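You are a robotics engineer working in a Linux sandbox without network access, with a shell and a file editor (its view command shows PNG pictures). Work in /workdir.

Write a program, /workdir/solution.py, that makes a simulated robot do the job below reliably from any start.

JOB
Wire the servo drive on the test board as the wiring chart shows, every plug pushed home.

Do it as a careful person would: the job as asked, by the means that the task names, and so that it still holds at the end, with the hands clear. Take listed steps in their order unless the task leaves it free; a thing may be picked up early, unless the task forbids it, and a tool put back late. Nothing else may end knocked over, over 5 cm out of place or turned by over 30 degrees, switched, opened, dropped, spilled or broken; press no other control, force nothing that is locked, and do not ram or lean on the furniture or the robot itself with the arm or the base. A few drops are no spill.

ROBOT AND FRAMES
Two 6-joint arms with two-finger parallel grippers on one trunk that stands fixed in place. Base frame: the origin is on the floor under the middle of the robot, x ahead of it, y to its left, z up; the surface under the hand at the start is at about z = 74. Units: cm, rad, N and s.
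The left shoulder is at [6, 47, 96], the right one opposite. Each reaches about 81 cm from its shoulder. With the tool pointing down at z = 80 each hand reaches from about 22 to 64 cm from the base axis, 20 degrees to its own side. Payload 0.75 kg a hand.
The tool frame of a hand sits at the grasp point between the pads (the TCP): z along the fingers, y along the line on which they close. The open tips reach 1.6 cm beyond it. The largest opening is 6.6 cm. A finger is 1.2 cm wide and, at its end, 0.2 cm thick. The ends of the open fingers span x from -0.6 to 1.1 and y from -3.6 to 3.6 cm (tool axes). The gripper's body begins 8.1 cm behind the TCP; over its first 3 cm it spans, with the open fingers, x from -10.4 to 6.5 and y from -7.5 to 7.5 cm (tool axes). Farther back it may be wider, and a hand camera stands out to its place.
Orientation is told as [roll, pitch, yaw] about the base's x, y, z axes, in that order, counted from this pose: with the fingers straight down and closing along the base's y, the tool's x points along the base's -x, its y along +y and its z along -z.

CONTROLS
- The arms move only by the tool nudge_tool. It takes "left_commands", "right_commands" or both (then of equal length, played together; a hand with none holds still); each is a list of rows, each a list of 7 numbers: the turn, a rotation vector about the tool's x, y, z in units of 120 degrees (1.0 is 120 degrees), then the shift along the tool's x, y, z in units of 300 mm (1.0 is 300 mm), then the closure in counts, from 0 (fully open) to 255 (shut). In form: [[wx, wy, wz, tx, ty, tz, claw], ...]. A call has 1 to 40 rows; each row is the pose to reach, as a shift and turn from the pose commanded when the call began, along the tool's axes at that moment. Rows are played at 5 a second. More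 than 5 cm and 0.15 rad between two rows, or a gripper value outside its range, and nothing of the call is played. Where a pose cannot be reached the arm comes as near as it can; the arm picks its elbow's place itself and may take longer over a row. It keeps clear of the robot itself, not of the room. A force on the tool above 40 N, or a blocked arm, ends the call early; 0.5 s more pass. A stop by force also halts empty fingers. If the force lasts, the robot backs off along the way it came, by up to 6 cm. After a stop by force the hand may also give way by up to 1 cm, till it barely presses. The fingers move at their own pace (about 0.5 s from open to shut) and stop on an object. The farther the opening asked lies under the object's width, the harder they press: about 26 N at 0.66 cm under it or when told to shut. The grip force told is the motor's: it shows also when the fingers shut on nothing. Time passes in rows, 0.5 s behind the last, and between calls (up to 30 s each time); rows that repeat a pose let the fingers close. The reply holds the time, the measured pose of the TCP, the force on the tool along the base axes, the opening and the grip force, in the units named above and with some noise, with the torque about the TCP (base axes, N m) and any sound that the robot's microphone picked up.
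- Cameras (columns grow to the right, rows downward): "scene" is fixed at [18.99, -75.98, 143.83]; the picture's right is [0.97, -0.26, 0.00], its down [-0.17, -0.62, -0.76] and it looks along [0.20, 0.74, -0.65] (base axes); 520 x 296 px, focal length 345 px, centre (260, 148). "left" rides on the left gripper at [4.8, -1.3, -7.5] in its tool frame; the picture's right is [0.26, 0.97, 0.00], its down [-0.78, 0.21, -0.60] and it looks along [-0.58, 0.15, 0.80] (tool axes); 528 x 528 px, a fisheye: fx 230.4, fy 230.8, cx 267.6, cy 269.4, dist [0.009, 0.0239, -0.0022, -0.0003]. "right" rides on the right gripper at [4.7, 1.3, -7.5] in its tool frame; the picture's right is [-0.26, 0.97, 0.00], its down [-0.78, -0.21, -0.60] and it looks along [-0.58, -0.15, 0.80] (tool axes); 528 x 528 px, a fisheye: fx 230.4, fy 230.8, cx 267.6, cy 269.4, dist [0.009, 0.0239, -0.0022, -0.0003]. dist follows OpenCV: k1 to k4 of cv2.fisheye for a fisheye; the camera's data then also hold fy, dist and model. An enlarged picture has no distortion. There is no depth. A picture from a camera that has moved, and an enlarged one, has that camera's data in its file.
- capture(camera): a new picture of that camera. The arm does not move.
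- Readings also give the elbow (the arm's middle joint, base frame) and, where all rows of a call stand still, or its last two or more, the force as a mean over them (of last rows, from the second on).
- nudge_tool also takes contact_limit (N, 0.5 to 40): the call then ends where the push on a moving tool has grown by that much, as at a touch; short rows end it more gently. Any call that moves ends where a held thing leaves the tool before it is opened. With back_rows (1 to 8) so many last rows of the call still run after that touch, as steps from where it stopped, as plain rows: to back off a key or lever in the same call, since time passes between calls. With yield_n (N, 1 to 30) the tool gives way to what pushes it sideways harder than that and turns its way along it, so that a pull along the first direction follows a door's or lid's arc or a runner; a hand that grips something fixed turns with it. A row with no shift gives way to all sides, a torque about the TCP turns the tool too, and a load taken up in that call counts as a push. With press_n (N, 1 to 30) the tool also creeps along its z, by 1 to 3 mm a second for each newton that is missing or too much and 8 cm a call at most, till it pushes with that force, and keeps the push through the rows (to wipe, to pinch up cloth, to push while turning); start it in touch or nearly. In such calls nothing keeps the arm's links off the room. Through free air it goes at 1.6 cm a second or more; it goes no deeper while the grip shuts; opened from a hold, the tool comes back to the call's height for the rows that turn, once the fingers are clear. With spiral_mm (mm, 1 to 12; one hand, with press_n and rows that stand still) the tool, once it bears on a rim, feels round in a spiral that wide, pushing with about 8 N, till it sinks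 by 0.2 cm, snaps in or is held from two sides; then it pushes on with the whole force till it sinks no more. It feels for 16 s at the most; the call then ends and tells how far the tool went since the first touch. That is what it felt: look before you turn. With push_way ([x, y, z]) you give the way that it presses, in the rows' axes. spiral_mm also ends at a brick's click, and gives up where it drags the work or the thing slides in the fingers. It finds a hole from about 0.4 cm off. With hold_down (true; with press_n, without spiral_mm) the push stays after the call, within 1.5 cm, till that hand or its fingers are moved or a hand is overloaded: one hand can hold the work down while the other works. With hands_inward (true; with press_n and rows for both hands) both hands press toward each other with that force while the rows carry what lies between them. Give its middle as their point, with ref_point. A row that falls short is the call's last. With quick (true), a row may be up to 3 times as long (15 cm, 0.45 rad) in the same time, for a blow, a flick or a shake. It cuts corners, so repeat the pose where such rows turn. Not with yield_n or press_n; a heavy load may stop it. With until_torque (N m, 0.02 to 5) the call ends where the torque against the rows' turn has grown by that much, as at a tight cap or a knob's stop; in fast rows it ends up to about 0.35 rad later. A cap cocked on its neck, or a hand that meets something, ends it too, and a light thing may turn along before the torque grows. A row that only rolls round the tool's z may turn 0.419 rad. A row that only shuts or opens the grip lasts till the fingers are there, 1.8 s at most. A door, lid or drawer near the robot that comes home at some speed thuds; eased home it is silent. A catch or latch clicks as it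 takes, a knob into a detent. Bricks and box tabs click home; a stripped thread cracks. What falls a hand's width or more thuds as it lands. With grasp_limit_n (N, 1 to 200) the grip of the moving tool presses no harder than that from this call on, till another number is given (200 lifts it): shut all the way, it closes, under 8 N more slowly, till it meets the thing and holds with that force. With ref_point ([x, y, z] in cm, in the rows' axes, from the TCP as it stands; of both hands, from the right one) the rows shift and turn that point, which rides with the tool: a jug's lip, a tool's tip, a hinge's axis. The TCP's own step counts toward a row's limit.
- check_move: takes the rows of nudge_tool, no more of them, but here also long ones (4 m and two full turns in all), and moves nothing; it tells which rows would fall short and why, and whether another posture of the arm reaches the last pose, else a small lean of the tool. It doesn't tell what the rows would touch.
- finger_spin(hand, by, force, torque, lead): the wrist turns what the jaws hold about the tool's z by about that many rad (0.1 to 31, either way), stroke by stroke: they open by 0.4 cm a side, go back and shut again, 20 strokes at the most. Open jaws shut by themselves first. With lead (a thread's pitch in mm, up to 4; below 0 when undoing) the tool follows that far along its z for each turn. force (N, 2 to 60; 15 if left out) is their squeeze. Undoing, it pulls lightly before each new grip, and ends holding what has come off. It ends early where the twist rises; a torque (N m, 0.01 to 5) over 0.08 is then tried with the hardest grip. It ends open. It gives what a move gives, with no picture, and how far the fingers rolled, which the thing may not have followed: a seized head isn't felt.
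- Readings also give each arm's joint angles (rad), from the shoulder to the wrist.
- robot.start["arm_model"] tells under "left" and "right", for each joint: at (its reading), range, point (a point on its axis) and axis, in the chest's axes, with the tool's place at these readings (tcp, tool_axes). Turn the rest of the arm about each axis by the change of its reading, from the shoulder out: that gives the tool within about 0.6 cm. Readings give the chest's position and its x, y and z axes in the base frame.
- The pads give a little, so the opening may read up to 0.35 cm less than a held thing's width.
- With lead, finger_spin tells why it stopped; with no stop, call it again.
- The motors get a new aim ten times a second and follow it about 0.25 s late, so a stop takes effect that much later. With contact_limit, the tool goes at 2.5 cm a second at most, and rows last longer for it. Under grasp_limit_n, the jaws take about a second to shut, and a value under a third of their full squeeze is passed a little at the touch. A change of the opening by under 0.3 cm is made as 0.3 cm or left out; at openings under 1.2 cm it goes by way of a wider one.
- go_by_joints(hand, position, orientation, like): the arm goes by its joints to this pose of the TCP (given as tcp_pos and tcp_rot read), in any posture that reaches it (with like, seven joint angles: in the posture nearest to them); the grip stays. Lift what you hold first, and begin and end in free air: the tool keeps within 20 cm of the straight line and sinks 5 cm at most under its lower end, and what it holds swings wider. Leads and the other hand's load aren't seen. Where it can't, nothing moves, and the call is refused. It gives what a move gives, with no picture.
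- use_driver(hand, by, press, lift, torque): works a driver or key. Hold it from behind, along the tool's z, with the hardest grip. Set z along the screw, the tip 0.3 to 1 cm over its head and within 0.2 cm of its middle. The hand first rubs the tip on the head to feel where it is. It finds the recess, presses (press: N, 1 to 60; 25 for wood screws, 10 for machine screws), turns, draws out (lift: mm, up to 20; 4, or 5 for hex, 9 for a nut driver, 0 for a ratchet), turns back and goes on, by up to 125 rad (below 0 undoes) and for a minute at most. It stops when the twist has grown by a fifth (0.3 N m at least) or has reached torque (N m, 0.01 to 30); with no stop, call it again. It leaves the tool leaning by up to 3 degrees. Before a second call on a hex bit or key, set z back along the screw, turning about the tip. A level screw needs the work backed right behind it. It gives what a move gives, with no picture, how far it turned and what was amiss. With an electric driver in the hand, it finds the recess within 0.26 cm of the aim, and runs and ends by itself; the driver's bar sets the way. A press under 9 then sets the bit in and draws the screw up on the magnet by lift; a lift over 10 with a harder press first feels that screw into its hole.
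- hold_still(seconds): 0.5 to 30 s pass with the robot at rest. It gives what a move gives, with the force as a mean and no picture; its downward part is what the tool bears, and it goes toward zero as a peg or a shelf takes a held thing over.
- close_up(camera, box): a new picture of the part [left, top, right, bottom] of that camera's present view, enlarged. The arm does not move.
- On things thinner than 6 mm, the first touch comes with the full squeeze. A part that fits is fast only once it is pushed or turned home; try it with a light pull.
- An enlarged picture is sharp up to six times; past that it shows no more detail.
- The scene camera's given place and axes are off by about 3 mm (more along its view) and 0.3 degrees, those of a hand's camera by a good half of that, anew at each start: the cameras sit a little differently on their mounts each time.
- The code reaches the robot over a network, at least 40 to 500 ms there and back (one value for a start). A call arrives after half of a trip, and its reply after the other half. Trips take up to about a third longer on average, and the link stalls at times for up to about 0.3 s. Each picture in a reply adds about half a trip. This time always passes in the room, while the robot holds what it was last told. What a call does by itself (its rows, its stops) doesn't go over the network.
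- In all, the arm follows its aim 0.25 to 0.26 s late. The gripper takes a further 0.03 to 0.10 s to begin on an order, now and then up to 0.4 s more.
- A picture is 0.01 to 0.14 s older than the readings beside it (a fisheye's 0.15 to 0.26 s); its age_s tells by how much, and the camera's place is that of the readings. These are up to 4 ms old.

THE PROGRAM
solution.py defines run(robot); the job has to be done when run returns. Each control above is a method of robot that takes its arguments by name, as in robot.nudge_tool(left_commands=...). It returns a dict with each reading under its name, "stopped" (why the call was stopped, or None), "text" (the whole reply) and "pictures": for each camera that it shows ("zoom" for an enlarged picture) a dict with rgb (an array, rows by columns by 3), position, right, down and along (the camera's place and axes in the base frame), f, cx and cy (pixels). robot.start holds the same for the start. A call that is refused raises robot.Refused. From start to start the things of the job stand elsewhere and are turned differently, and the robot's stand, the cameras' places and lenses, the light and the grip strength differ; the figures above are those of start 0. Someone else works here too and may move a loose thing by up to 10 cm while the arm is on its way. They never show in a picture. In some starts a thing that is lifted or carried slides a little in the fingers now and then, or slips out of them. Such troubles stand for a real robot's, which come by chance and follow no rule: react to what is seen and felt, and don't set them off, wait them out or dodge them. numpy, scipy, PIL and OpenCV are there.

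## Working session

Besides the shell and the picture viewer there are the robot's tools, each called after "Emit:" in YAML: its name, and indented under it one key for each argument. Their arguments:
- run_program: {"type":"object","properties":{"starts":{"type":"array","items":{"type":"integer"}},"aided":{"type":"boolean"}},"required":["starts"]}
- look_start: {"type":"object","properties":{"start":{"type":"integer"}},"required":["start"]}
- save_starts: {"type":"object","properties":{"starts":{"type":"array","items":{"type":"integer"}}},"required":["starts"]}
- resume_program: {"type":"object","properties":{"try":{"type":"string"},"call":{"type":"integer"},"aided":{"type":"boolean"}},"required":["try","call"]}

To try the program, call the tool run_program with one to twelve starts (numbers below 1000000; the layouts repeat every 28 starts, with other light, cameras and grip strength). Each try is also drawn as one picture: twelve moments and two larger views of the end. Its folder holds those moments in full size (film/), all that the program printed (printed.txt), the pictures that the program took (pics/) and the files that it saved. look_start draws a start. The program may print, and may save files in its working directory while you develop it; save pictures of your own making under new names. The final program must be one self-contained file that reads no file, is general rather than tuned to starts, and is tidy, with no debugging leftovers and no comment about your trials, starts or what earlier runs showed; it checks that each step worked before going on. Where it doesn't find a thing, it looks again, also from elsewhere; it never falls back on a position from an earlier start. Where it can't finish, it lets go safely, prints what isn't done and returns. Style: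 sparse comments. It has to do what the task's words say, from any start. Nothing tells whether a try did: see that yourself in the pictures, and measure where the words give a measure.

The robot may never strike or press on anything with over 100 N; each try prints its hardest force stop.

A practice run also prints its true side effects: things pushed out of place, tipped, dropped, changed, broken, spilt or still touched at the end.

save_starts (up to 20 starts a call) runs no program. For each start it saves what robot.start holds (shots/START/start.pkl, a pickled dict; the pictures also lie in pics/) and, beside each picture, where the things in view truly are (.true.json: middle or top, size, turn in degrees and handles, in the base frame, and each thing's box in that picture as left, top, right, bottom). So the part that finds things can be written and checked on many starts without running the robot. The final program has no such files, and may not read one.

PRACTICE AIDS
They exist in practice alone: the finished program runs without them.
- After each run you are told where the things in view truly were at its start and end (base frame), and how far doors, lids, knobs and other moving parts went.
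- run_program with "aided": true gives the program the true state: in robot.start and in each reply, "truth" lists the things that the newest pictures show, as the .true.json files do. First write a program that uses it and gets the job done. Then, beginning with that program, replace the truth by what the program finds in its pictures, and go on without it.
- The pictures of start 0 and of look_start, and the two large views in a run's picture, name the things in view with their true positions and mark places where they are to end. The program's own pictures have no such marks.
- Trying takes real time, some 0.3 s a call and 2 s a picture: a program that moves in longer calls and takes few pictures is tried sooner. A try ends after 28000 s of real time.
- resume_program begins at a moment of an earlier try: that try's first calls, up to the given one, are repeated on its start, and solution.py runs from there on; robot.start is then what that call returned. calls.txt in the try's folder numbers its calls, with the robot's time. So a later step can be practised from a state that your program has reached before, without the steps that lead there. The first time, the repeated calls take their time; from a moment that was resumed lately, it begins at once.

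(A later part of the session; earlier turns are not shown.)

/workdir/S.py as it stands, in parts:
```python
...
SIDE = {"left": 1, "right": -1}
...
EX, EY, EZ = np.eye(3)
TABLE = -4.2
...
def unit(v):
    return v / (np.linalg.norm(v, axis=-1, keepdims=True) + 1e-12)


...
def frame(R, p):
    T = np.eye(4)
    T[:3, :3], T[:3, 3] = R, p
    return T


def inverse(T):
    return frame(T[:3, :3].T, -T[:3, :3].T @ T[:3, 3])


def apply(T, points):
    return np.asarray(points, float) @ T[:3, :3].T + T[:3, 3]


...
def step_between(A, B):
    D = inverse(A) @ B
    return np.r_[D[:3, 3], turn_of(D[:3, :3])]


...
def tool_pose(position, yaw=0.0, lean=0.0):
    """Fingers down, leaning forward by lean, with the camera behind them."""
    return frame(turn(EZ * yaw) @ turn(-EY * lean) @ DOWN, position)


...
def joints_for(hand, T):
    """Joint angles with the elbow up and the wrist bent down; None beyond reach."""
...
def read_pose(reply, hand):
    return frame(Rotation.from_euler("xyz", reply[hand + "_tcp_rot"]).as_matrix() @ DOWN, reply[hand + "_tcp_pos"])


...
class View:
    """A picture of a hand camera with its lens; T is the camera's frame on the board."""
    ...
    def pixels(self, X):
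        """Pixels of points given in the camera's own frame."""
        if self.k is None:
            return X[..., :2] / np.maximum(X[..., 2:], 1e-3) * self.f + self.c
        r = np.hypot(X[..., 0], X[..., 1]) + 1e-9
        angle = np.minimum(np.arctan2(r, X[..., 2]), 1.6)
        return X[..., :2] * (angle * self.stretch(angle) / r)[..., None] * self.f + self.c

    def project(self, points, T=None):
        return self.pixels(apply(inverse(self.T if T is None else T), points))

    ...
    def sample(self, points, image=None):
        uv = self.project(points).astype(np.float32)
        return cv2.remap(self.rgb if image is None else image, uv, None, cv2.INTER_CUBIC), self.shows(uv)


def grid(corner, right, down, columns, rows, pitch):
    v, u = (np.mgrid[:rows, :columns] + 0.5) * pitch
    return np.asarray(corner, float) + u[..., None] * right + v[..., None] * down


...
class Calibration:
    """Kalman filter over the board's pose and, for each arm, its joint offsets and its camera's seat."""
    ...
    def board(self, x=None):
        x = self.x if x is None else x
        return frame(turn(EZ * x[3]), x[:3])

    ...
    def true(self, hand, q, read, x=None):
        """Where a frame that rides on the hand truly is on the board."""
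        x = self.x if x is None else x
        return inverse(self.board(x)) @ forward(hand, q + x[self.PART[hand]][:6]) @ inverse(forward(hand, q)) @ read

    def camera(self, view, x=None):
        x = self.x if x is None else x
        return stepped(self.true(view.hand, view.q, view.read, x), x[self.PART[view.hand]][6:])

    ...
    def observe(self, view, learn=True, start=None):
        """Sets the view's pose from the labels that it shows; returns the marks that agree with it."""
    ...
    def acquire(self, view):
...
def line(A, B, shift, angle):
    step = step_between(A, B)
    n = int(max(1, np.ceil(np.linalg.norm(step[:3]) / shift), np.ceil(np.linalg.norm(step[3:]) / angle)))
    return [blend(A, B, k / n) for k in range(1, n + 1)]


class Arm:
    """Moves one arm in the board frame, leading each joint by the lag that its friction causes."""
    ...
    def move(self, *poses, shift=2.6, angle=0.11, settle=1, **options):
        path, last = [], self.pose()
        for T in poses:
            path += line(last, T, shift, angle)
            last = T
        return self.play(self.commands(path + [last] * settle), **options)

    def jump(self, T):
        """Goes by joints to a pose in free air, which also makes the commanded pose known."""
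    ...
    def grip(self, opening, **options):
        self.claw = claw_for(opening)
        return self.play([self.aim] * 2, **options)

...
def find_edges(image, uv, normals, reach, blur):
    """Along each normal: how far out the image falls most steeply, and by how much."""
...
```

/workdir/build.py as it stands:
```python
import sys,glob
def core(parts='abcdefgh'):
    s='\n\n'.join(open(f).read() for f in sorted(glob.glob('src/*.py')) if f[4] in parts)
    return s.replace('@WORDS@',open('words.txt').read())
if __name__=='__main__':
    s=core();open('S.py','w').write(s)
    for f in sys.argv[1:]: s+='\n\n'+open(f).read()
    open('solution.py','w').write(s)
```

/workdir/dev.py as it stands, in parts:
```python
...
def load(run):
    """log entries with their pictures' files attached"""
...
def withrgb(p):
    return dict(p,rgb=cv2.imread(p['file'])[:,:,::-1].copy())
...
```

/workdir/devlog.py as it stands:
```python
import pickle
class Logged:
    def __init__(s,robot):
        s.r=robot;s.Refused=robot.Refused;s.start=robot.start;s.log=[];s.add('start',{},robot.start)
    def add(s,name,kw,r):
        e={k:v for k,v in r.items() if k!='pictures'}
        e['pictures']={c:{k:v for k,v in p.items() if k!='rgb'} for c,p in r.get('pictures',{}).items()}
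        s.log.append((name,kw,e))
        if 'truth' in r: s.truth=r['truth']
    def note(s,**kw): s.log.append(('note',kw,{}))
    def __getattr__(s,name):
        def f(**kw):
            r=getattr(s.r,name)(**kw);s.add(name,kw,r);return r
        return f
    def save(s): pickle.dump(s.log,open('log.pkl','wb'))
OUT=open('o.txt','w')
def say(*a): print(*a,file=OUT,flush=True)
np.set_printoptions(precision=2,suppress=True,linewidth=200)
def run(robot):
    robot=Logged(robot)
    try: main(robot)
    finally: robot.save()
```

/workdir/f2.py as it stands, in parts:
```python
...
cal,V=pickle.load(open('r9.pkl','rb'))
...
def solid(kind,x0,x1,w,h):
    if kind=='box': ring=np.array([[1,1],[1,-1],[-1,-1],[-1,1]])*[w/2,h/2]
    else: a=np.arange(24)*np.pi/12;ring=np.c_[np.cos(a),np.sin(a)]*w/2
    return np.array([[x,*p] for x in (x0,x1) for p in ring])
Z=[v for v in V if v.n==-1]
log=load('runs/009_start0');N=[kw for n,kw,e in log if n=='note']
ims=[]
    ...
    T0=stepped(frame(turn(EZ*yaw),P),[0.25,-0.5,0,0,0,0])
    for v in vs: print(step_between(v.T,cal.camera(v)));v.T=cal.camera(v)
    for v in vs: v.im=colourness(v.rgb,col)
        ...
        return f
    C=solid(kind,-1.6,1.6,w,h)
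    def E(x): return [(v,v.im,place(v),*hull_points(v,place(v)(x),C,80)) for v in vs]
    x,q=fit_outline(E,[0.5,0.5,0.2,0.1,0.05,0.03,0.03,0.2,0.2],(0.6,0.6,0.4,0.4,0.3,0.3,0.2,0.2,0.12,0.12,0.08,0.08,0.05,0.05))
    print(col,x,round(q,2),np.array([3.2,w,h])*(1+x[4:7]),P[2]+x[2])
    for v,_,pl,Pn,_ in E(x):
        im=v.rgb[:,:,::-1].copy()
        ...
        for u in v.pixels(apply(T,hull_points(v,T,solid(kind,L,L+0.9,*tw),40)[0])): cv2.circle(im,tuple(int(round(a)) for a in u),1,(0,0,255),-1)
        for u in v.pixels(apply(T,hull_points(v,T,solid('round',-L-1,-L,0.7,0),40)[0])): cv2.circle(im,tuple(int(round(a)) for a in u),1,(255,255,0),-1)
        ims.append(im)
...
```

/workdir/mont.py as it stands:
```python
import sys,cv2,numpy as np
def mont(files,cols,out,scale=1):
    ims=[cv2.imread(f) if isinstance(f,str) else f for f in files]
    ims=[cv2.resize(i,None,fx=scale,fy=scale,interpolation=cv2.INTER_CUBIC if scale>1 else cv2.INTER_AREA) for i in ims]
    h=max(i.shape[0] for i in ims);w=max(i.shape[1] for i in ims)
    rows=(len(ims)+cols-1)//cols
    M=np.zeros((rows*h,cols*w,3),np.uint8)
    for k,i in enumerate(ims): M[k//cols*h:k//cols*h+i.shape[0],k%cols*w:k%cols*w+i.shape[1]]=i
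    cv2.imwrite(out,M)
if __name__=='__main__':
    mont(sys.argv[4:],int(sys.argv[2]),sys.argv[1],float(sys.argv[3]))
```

View /workdir/v/a.png

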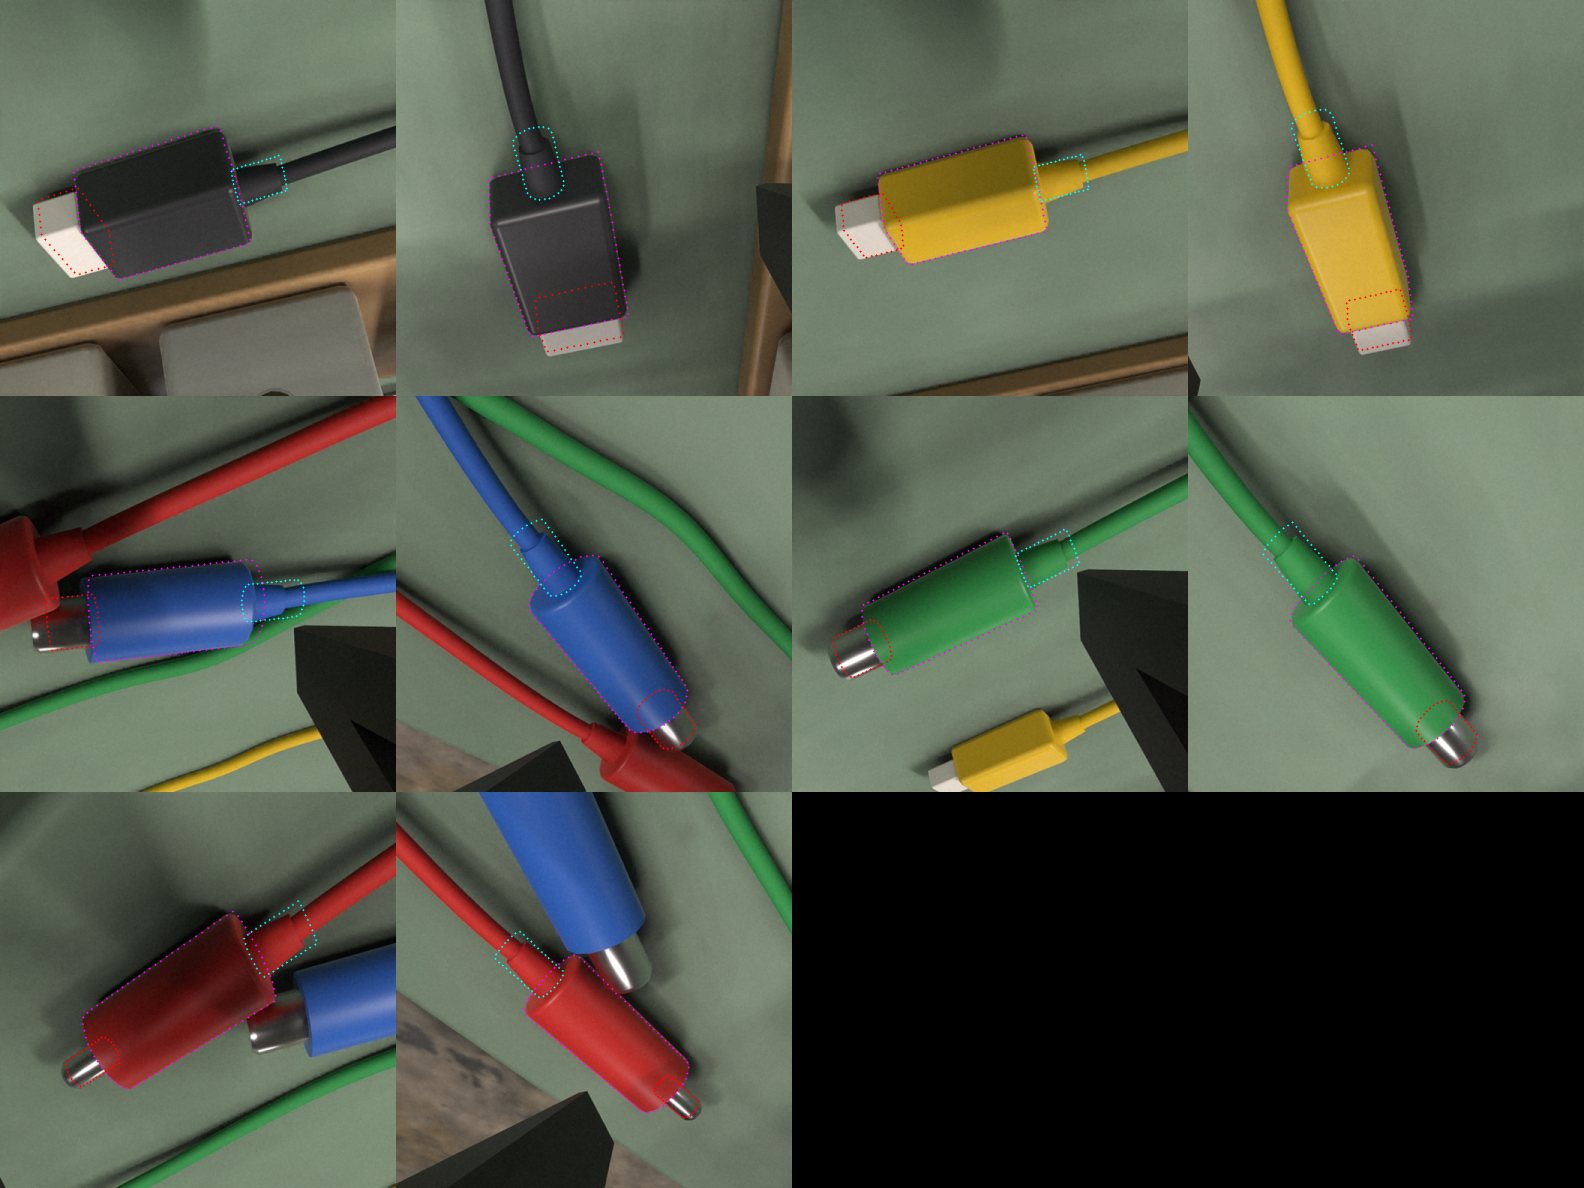

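```bash
cd /workdir && python3 - <<'E'
s=open('f2.py').read()
s=s[:s.index("    for v,_,pl,Pn,_ in E(x):")]+'''    for v,_,pl,Pn,Nn in E(x):
        im=cv2.cvtColor((v.im*200).astype(np.uint8),cv2.COLOR_GRAY2BGR);uv=v.pixels(apply(pl(x),Pn))
        off,fall=find_edges(v.im,uv,Nn,20,3)
        for u,o,n_,f in zip(uv,off,Nn,fall):
            cv2.line(im,tuple(int(round(a)) for a in u),tuple(int(round(a)) for a in u+o*n_),(255,0,255) if f>0.3 else (0,255,0),1)
        ims.append(im)
mont(ims[:8],4,'v/a.png',0.75)
'''
open('f3.py','w').write(s)
E
python3 f3.py >/dev/null
```

```text
(no output)
```

View /workdir/v/a.png

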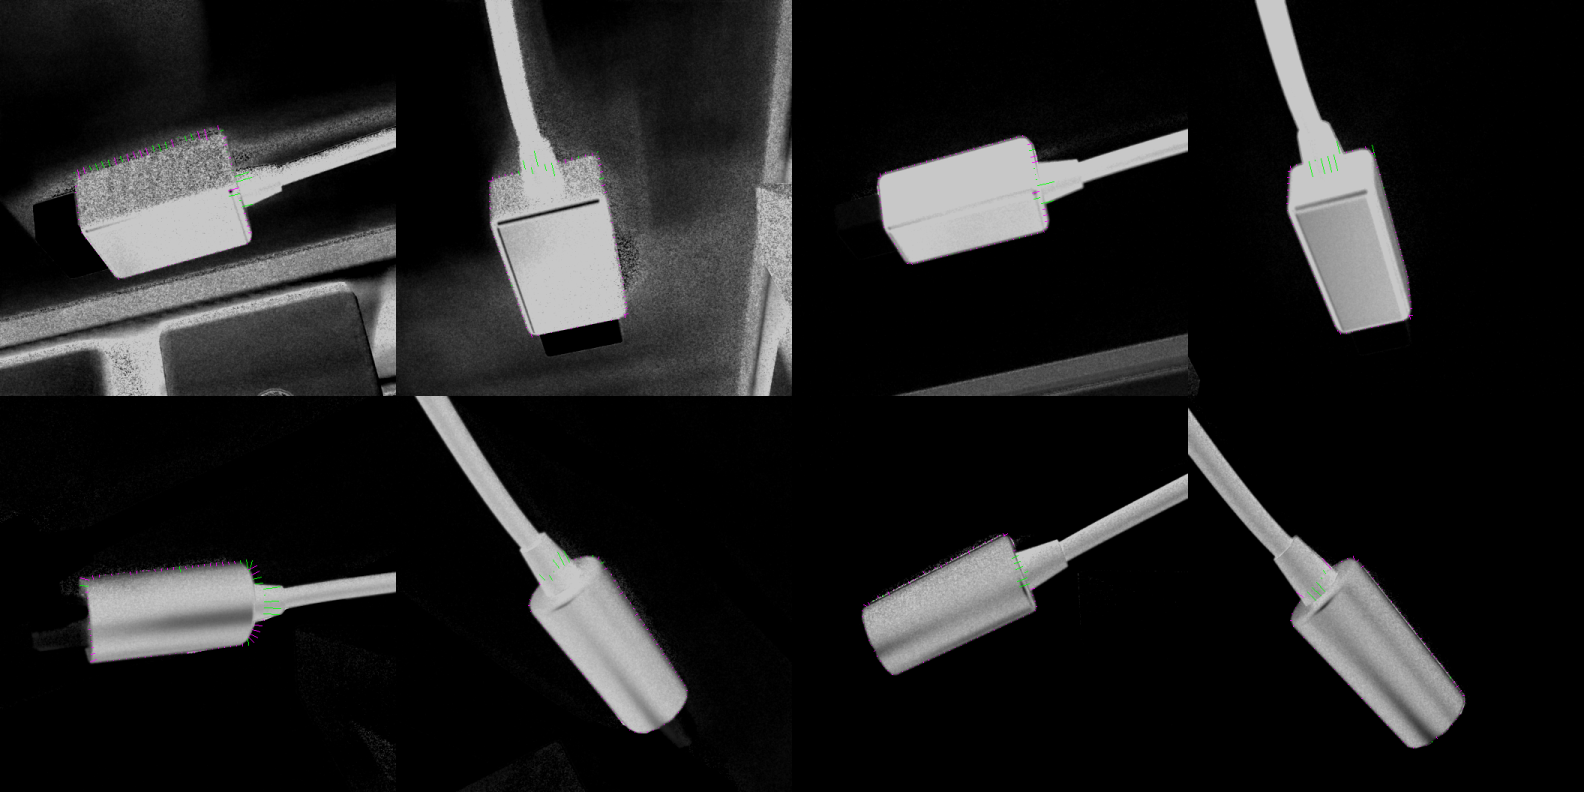

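```bash
cd /workdir && python3 - <<'E'
s=open('f2.py').read()
s=s.replace("Z=[v for","""def body(kind,L,w,h,b):
    if kind=='round': return np.r_[solid(kind,-L/2,L/2,w-2*b,0),solid(kind,-L/2+b,L/2-b,w,0)]
    return np.r_[solid(kind,-L/2,L/2,w-2*b,h-2*b),solid(kind,-L/2+b,L/2-b,w,h-2*b),solid(kind,-L/2+b,L/2-b,w-2*b,h)]
Z=[v for""")
s=s.replace("C=solid(kind,-1.6,1.6,w,h)","C=body(kind,3.0,w,h,0.06)").replace("3.2,w,h","3.0,w,h").replace("L=1.6*","L=1.5*").replace("L+0.9","L+1.1").replace("-L-1,-L,0.7","-L-0.9,-L,0.6")
s=s.replace("(0.6,0.6,0.4,0.4,0.3,0.3,0.2,0.2,0.12,0.12,0.08,0.08,0.05,0.05)","[0.6]*4+[0.4]*6+[0.3]*6+[0.2]*4+[0.12]*4+[0.08]*3").replace("[0.5,0.5,0.2,0.1,0.05,0.03,0.03,0.2,0.2]","[0.5,0.5,0.2,0.1,0.2,0.1,0.1,0.05,0.05]").replace("print(step_between(v.T,cal.camera(v)));","")
open('f2.py','w').write(s)
E
python3 f2.py
```

```text
black [ 0.205 -0.116  0.117 -0.012  0.04  -0.027 -0.102 -0.033 -0.008] 0.71 [3.119 2.141 1.347] -3.4019299422327673
yellow [ 0.13  -0.264  0.014 -0.027  0.043 -0.007 -0.051 -0.013 -0.022] 0.76 [3.129 1.589 1.329] -3.504374446950771
blue [ 0.014  0.086  0.013 -0.031  0.06  -0.003  0.001  0.064  0.042] 0.59 [3.18  1.596 1.602] -3.4056215595161183
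green [ 0.095 -0.183 -0.05  -0.019  0.078  0.009  0.022 -0.046 -0.055] 0.81 [3.235 1.615 1.635] -3.4688057128098233
red [-0.057 -0.086 -0.017 -0.026  0.075 -0.02  -0.024 -0.015 -0.052] 0.7 [3.224 1.568 1.562] -3.4354434856530447
```

View /workdir/v/a.png

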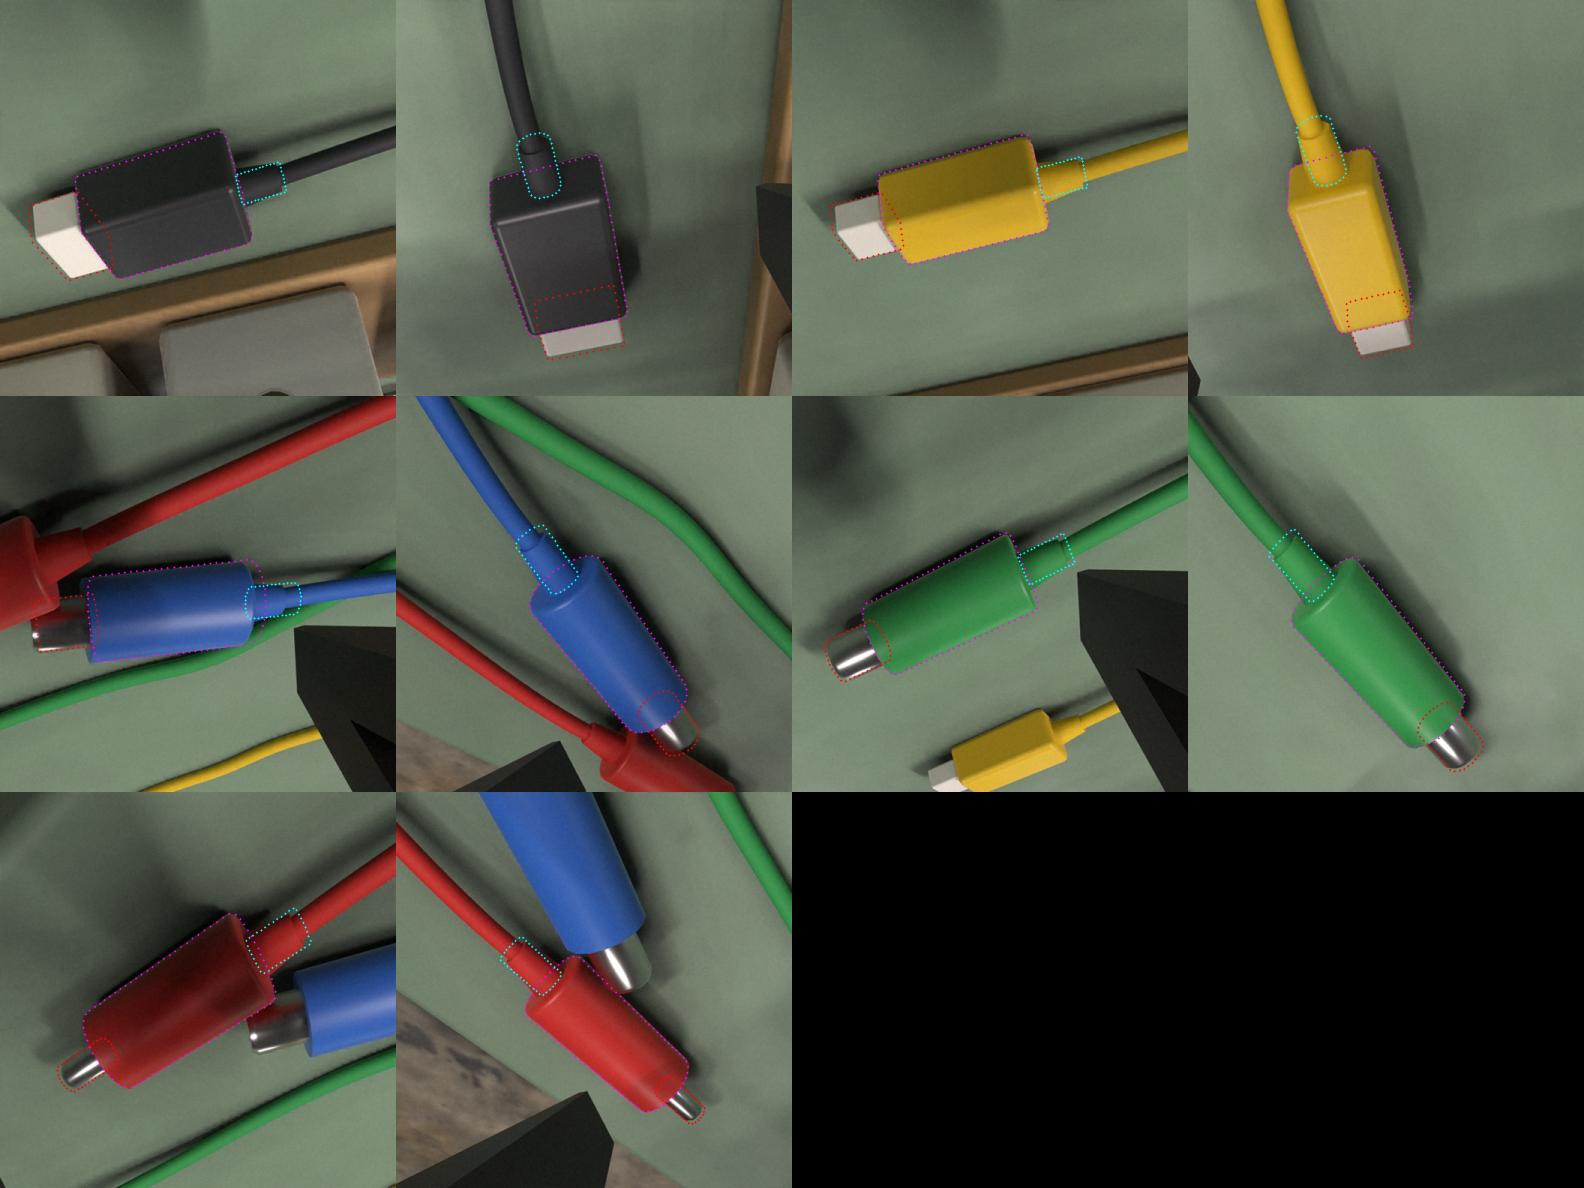

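```bash
cd /workdir && ls shots/3 shots/3/pics; python3 - <<'E'
import json,glob,numpy as np
np.set_printoptions(precision=1,suppress=True,linewidth=220)
sizes=set()
for s in range(28):
    items={}
    for f in glob.glob(f'shots/{s}/**/*.true.json',recursive=True):
        d=json.load(open(f));d=d if isinstance(d,list) else d.get('things',d)
        for t in d: items[(t['name'],tuple(t['centre']))]=t
    ch=[t for t in items.values() if 'chart' in t['name']]
    if not ch: print(s,'no chart');continue
    c=np.array(ch[0]['centre']);yaw=np.radians(ch[0]['yaw']+90)
    o=np.array([c[0]-23,c[1]-5.5]);out=[]
    for col in ['black','yellow','blue','green','red']:
        for t in sorted([t for t in items.values() if t['name']==col+' plug'],key=lambda t:-t['centre'][1]):
            sizes.add((col,tuple(t['size']),round(t['foot_top_z'][1]-t['foot_top_z'][0],1) if col in('black','yellow') else 0))
            p=np.array(t['centre'][:2])-o;a=(t['yaw']+90)%180-90
            out.append(f"{col[0] if col!='blue' else 'u'}{p[0]:.0f},{p[1]:.0f},{a:.0f}"+('^' if t['centre'][2]>74.9 else ''))
    print(s,o,' '.join(out),{t['name'] for t in items.values() if 'plug' not in t['name'] and 'lead' not in t['name']}-{'wiring chart'} or '')
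print(sorted(sizes))
E
```

```text
shots/3:
pics
start.pkl

shots/3/pics:
000_left.json
000_left.png
000_left.true.json
000_right.json
000_right.png
000_right.true.json
000_scene.json
000_scene.png
000_scene.true.json
0 [52.  -7.2] b-6,19,3 b-4,-20,3 y-12,9,1 y-12,-30,1 u-17,22,7 u-21,-16,-24 g-16,11,-5 g-20,-28,-5 r-20,34,-4 r-24,-19,-3 
1 no chart
2 [46.4 -9.4] b-10,28,-6 b-14,-11,-6 y-11,19,-2 y-12,-20,0 u-13,41,0 u-14,2,0 g-16,19,-8 g-21,-20,-8 r-19,40,-3 r-22,-13,-3 
3 [45.7 -9.5] b-7,38,4 b-4,-0,5 y-16,22,9 y-10,-16,9 u-8,22,6 u-4,-16,6 g-17,15,6 g-13,-24,6 r-17,38,-4 r-21,-14,-4 
4 no chart
5 no chart
6 [ 45.7 -12.5] b-2,37,-5 b-6,-1,-15 y-7,14,-1 y-8,-25,-1 u-8,30,7 u-3,-8,2 g-16,11,3 g-14,-28,3 r-18,37,6 r-12,-15,6 
7 no chart
8 no chart
9 [ 46.6 -18.7] b-7,39,2 b-3,0,13 y-3,17,-7 y-8,-21,-7 u-14,41,0 u-14,2,0 g-16,24,-7 g-21,-15,-7 r-18,46,-7 r-24,-6,-7 
10 no chart
11 [50.2 -2.4] b-6,30,4 b-3,-8,5 y-7,12,-6 y-12,-26,-8 u-6,22,4 u-4,-17,3 g-15,17,-3 g-17,-22,-3 r-21,36,0 r-21,-16,0 
12 no chart
13 [ 45.3 -14.1] b-3,43,-1 b-3,5,-1 y-7,19,-10 y-14,-19,-10 u-7,39,-7 u-12,1,-7 g-15,16,-7 g-20,-23,-7 r-19,41,-1 r-20,-12,-1 
14 [46.  -9.5] b-8,31,8 b-2,-7,9 y-2,14,-7 y-7,-24,-7 u-19,26,4 u-14,-12,6 g-14,19,-12 g-16,-20,2 r-20,36,-3 r-22,-16,-3 
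15 no chart
16 [ 45.9 -10.9] b-6,40,2 b-4,1,2 y-7,22,-2 y-8,-16,-2 u-10,39,0 u-11,0,0 g-18,20,1 g-17,-20,1 r-21,43,-1 r-22,-10,-1 
17 [50.1  5.5] b-3,33,-4 b-4,-5,3 y-7,24,2 y-6,-15,3 u-8,37,-5 u-11,-1,-5 g-22,17,4 g-20,-22,4 r-17,38,6 r-12,-14,6 
18 no chart
19 no chart
20 [ 47.3 -11.4] b-6,25,-1 b-7,-14,-1 y-8,12,-2 y-10,-26,-2 u-15,31,11 u-8,-7,10 g-22,20,13 g-17,-19,3 r-21,42,7 r-15,-10,7 
21 [46.  -9.8] b-6,43,1 b-3,4,17 y-9,22,0 y-7,-16,5 u-12,41,0 u-12,2,1 g-18,18,-6 g-22,-21,-7 r-19,47,0 r-10,-2,46 
22 no chart
23 no chart
24 [ 45.1 -17.2] b-3,43,3 b-1,4,3 y-9,18,-1 y-11,-21,-7 u-10,36,7 u-6,-3,6 g-16,26,8 g-12,-13,1 r-16,44,-6 r-22,-8,-6 
25 [46.5 -6.5] b-7,30,-1 b-8,-8,-1 y-3,4,-11 y-10,-34,-11 u-14,37,0 u-14,-2,1 g-15,22,0 g-15,-18,0 r-20,36,-3 r-22,-17,-2 
26 no chart
27 [ 46.7 -15.9] b-9,34,-7 b-7,-4,0 y-8,21,2 y-15,-17,-8 u-12,43,0 u-16,5,-13 g-16,15,-5 g-19,-24,-4 r-18,41,-5 r-22,-11,-5 
[('black', (2.2, 1.5, 5.0), 1.5), ('black', (2.2, 1.5, 5.0), 1.6), ('blue', (1.6, 1.6, 5.1), 0), ('green', (1.6, 1.6, 5.1), 0), ('red', (1.6, 1.6, 5.1), 0), ('yellow', (1.6, 1.4, 5.0), 1.4), ('yellow', (1.6, 1.4, 5.0), 1.5)]
```

```bash
cd /workdir && cat > exp0.py <<'E'
def main(robot):
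    cal=Calibration();A={h:Arm(robot,h,cal) for h in SIDE};B=inverse(cal.board())
    A['right'].jump(B@tool_pose([25,-50,90],0,0.0))
    a=A['left'];a.jump(B@tool_pose([35,10,100],0,0));sp=robot.start['pictures']['scene']
    p=np.array([38,2,92.]);ray=unit(p+[0,0,6]-np.array(sp['position']))
    z=unit(-EZ+ray*ray[2])
    for R in (np.c_[np.cross(ray,z),ray,z],np.c_[-ray,np.cross(z,-ray),z]):
        a.move(B@frame(R,p),settle=2)
        for o in (3.0,):
            a.grip(o);v=View(sp,'left',None);T=read_pose(a.reply,'left');uv=v.project(apply(T,[0,0,-7]),v.read)
            r=robot.close_up(camera='scene',box=[int(uv[0]-60),int(uv[1]-50),int(uv[0]+60),int(uv[1]+50)]);robot.note(T=T)
E
python3 build.py devlog.py exp0.py
```

```text
(no output)
```

Emit:
run_program:
  starts: [0]
  aided: true

```text
start 0: the program ran to its end; ended at 13 s after 8 calls; force stops 0; side effects: none; picture: runs/010_start0/film.png
truly, at the start (base frame, cm): black lead middle [46.7, -7.6, 74.3]; black plug middle [45.5, 11.6, 74.7], turned 3.0 degrees; black plug middle [47.8, -26.9, 74.7], turned -177.0 degrees; yellow lead middle [39.9, -17.6, 74.3]; yellow plug middle [39.5, 1.7, 74.7], turned 1.0 degrees; yellow plug middle [40.0, -36.9, 74.7], turned -179.0 degrees; blue lead middle [35.7, -4.4, 74.4]; blue plug middle [35.0, 14.7, 74.8], turned 7.0 degrees; blue plug middle [31.0, -22.8, 74.8], turned 156.0 degrees; green lead middle [33.9, -15.6, 74.4]; green plug middle [35.5, 3.9, 74.8], turned -5.0 degrees; green plug middle [32.0, -35.1, 74.8], turned 175.0 degrees; red lead middle [30.6, 0.2, 74.3]; red plug middle [32.4, 26.3, 74.8], turned -4.0 degrees; red plug middle [28.5, -25.9, 74.8], turned 177.0 degrees; wiring chart middle [75.0,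 -1.7, 87.3], turned -89.0 degrees
truly, at the end (base frame, cm): black lead middle [46.7, -7.6, 74.3]; black plug middle [45.5, 11.6, 74.7], turned 3.0 degrees; black plug middle [47.8, -26.9, 74.7], turned -177.0 degrees; yellow lead middle [39.9, -17.6, 74.3]; yellow plug middle [39.5, 1.7, 74.7], turned 1.0 degrees; yellow plug middle [40.0, -36.9, 74.7], turned -179.0 degrees; blue lead middle [35.7, -4.4, 74.4]; blue plug middle [35.0, 14.7, 74.8], turned 7.0 degrees; blue plug middle [31.0, -22.8, 74.8], turned 156.0 degrees; green lead middle [33.9, -15.6, 74.4]; green plug middle [35.5, 3.9, 74.8], turned -5.0 degrees; green plug middle [32.0, -35.1, 74.8], turned 175.0 degrees; red lead middle [30.6, 0.2, 74.3]; red plug middle [32.4, 26.3, 74.8], turned -4.0 degrees; red plug middle [28.5, -25.9, 74.8], turned 177.0 degrees; wiring chart middle [75.0, -1.7, 87.3], turned -89.0 degrees
```

```bash
cd /workdir && python3 - <<'E'
from dev import *
from S import *
log=load('runs/010_start0');Z=[e['pictures']['zoom'] for n,kw,e in log if n=='close_up'];N=[kw['T'] for n,kw,e in log if n=='note'];ims=[]
for k,(p,T) in enumerate(zip(Z,N)):
    v=View(withrgb(p),'left',None);v.T=v.read;ax=T[:3,0] if k==0 else T[:3,1]
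    im,_=v.sample(grid(T[:3,3]-13*ax-22*T[:3,2],ax,T[:3,2],780,780,1/30))
    im=(255*(im[:,:,::-1]/255.)**0.6).astype(np.uint8).copy()
    for i in range(-12,13,2): cv2.line(im,((i+13)*30,0),((i+13)*30,780),(0,255,255) if i else (0,0,255),1);cv2.putText(im,str(i),((i+13)*30+2,12),0,0.45,(0,0,255))
    for i in range(-20,4,2): cv2.line(im,(0,(i+22)*30),(780,(i+22)*30),(0,255,255) if i else (0,0,255),1);cv2.putText(im,str(i),(0,(i+22)*30-2),0,0.45,(0,0,255))
    ims.append(im)
mont(ims,2,'v/a.png')
E
```

```text
(no output)
```

View /workdir/v/a.png

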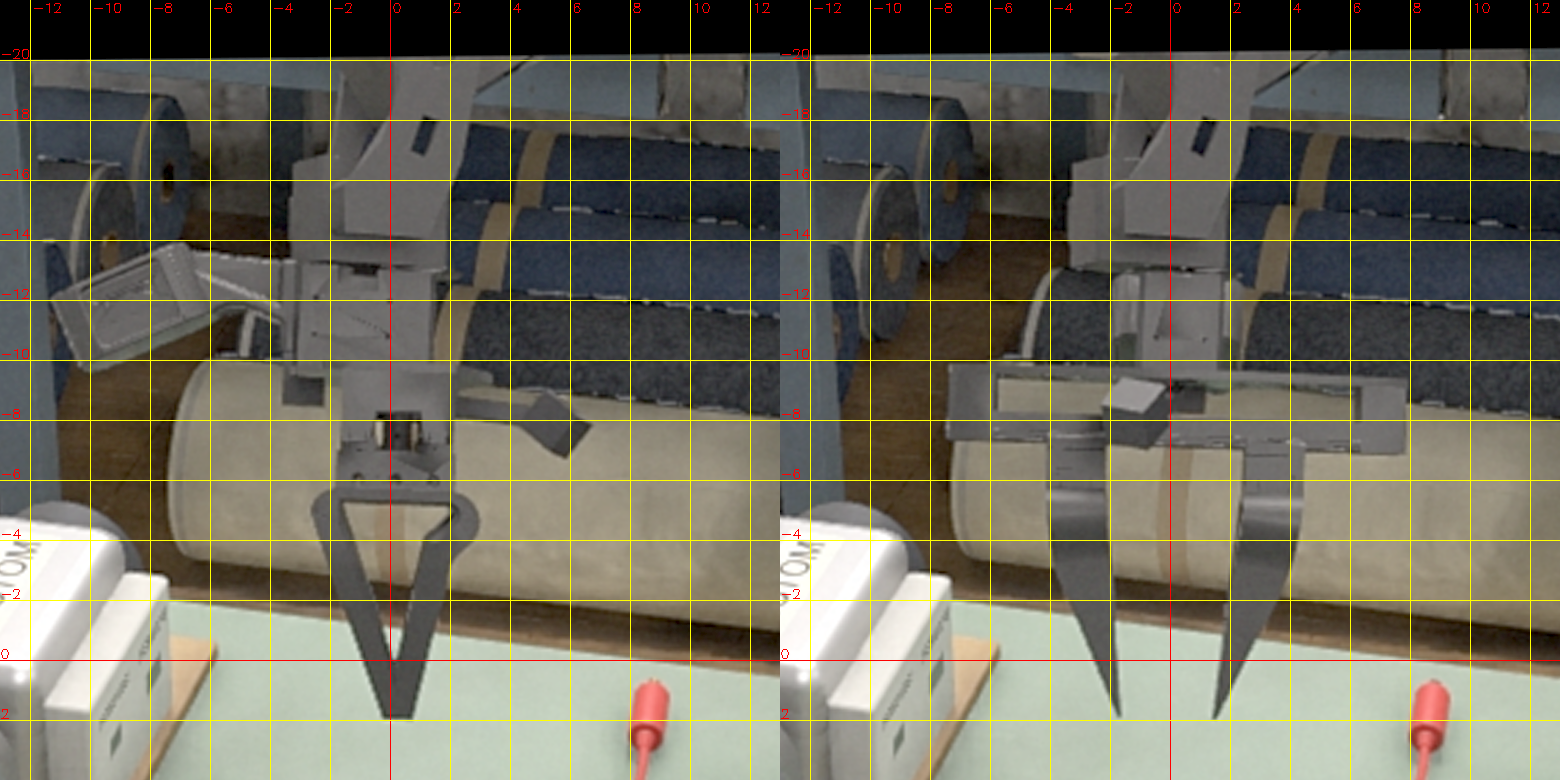

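```bash
cd /workdir && python3 - <<'E'
import json,cv2,numpy as np
from mont import mont
print(json.load(open('shots/3/pics/000_left.true.json'))[1] if isinstance(json.load(open('shots/3/pics/000_left.true.json')),list) else json.load(open('shots/3/pics/000_left.true.json')).keys())
ims=[cv2.imread(f'shots/{s}/pics/000_{h}.png')[20:250,40:490] for s in range(0,32) for h in (['left'] if s%2 else ['right'])]
mont(ims[:24],4,'v/a.png',0.88)
E
```

```text
dict_keys(['time_s', 'things'])
```

View /workdir/v/a.png

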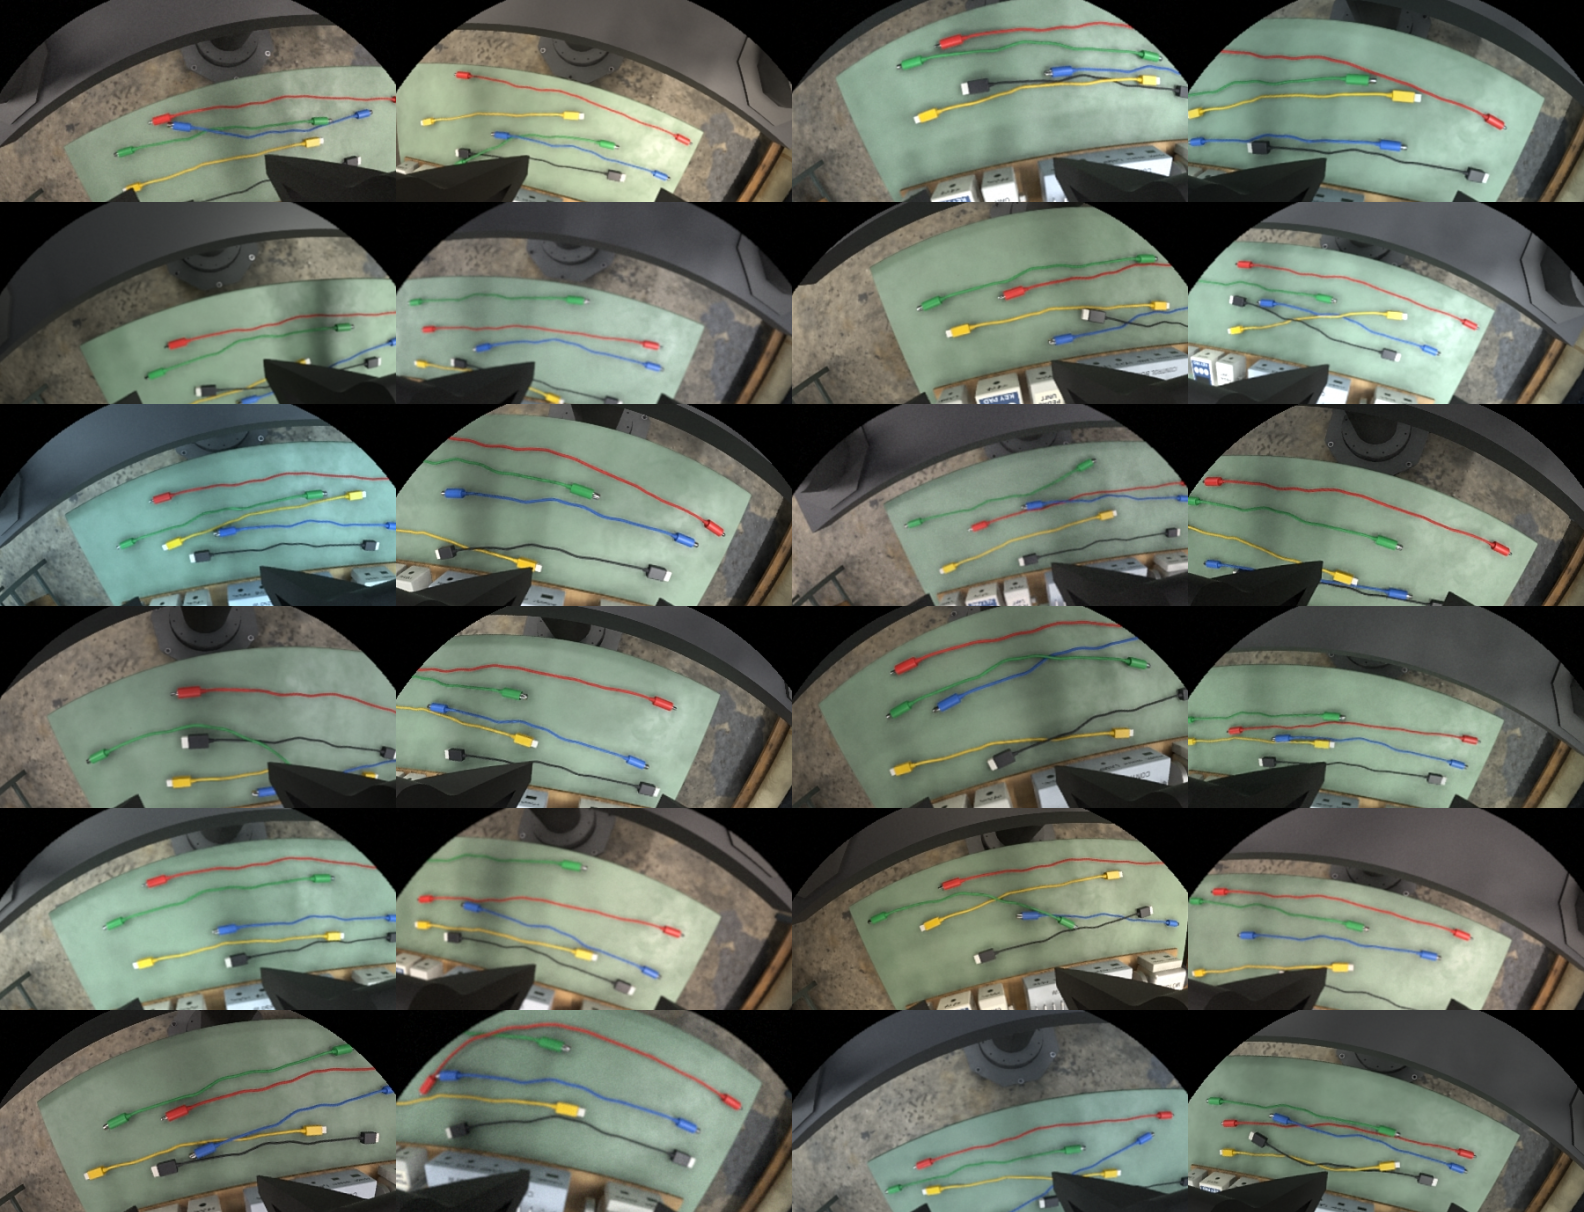

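```bash
cd /workdir && cat > g1.py <<'E'
from dev import *
from S import *
from multiprocessing import Pool
def one(s):
    st=pickle.load(open(f'shots/{s}/start.pkl','rb'));out=[]
    for h in SIDE:
        v=View(st['pictures'][h],h,joints_for(h,read_pose(st,h)));cal=Calibration();v.tool=read_pose(st,h)
        v.ok=cal.acquire(v);v.s=s;v.B=cal.board();v.n=len(cal.observe(v,False,v.T)) if v.ok else 0
        out.append(v)
    return out
if __name__=='__main__':
    cv2.setNumThreads(1)
    V=sum(Pool(2).map(one,range(32)),[]);pickle.dump(V,open('startviews.pkl','wb'))
    print([(v.s,v.n) for v in V])
E
time python3 g1.py; python3 - <<'E'
from dev import *
from S import *
V=[v for v in pickle.load(open('startviews.pkl','rb')) if v.n>=8];print(len(V))
ims=[]
for v in V[:12]:
    im,ins=v.sample(grid([10,60,TABLE],-EY,-EX,520,220,0.22));im=im[:,:,::-1].copy()
    for X in (0,-10,-20,-30): cv2.line(im,(0,int((10-X)/.22)),(520,int((10-X)/.22)),(0,0,255),1)
    for Y in (50,0,-40): cv2.line(im,(int((60-Y)/.22),0),(int((60-Y)/.22),220),(0,0,255),1)
    cv2.putText(im,f'{v.s}',(5,15),0,0.5,(255,255,255));ims.append(im)
mont(ims,3,'v/a.png')
E
```

```text
[(0, 12), (0, 12), (1, 0), (1, 9), (2, 8), (2, 13), (3, 8), (3, 0), (4, 14), (4, 13), (5, 0), (5, 9), (6, 0), (6, 13), (7, 0), (7, 0), (8, 0), (8, 0), (9, 12), (9, 0), (10, 9), (10, 0), (11, 11), (11, 0), (12, 0), (12, 8), (13, 8), (13, 7), (14, 0), (14, 16), (15, 0), (15, 0), (16, 12), (16, 0), (17, 0), (17, 10), (18, 0), (18, 0), (19, 0), (19, 0), (20, 0), (20, 14), (21, 16), (21, 0), (22, 13), (22, 13), (23, 0), (23, 0), (24, 0), (24, 15), (25, 10), (25, 14), (26, 0), (26, 11), (27, 14), (27, 9), (28, 10), (28, 0), (29, 0), (29, 12), (30, 19), (30, 0), (31, 9), (31, 16)]
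33
real	1m57.034s
user	3m42.601s
sys	0m8.439s
```

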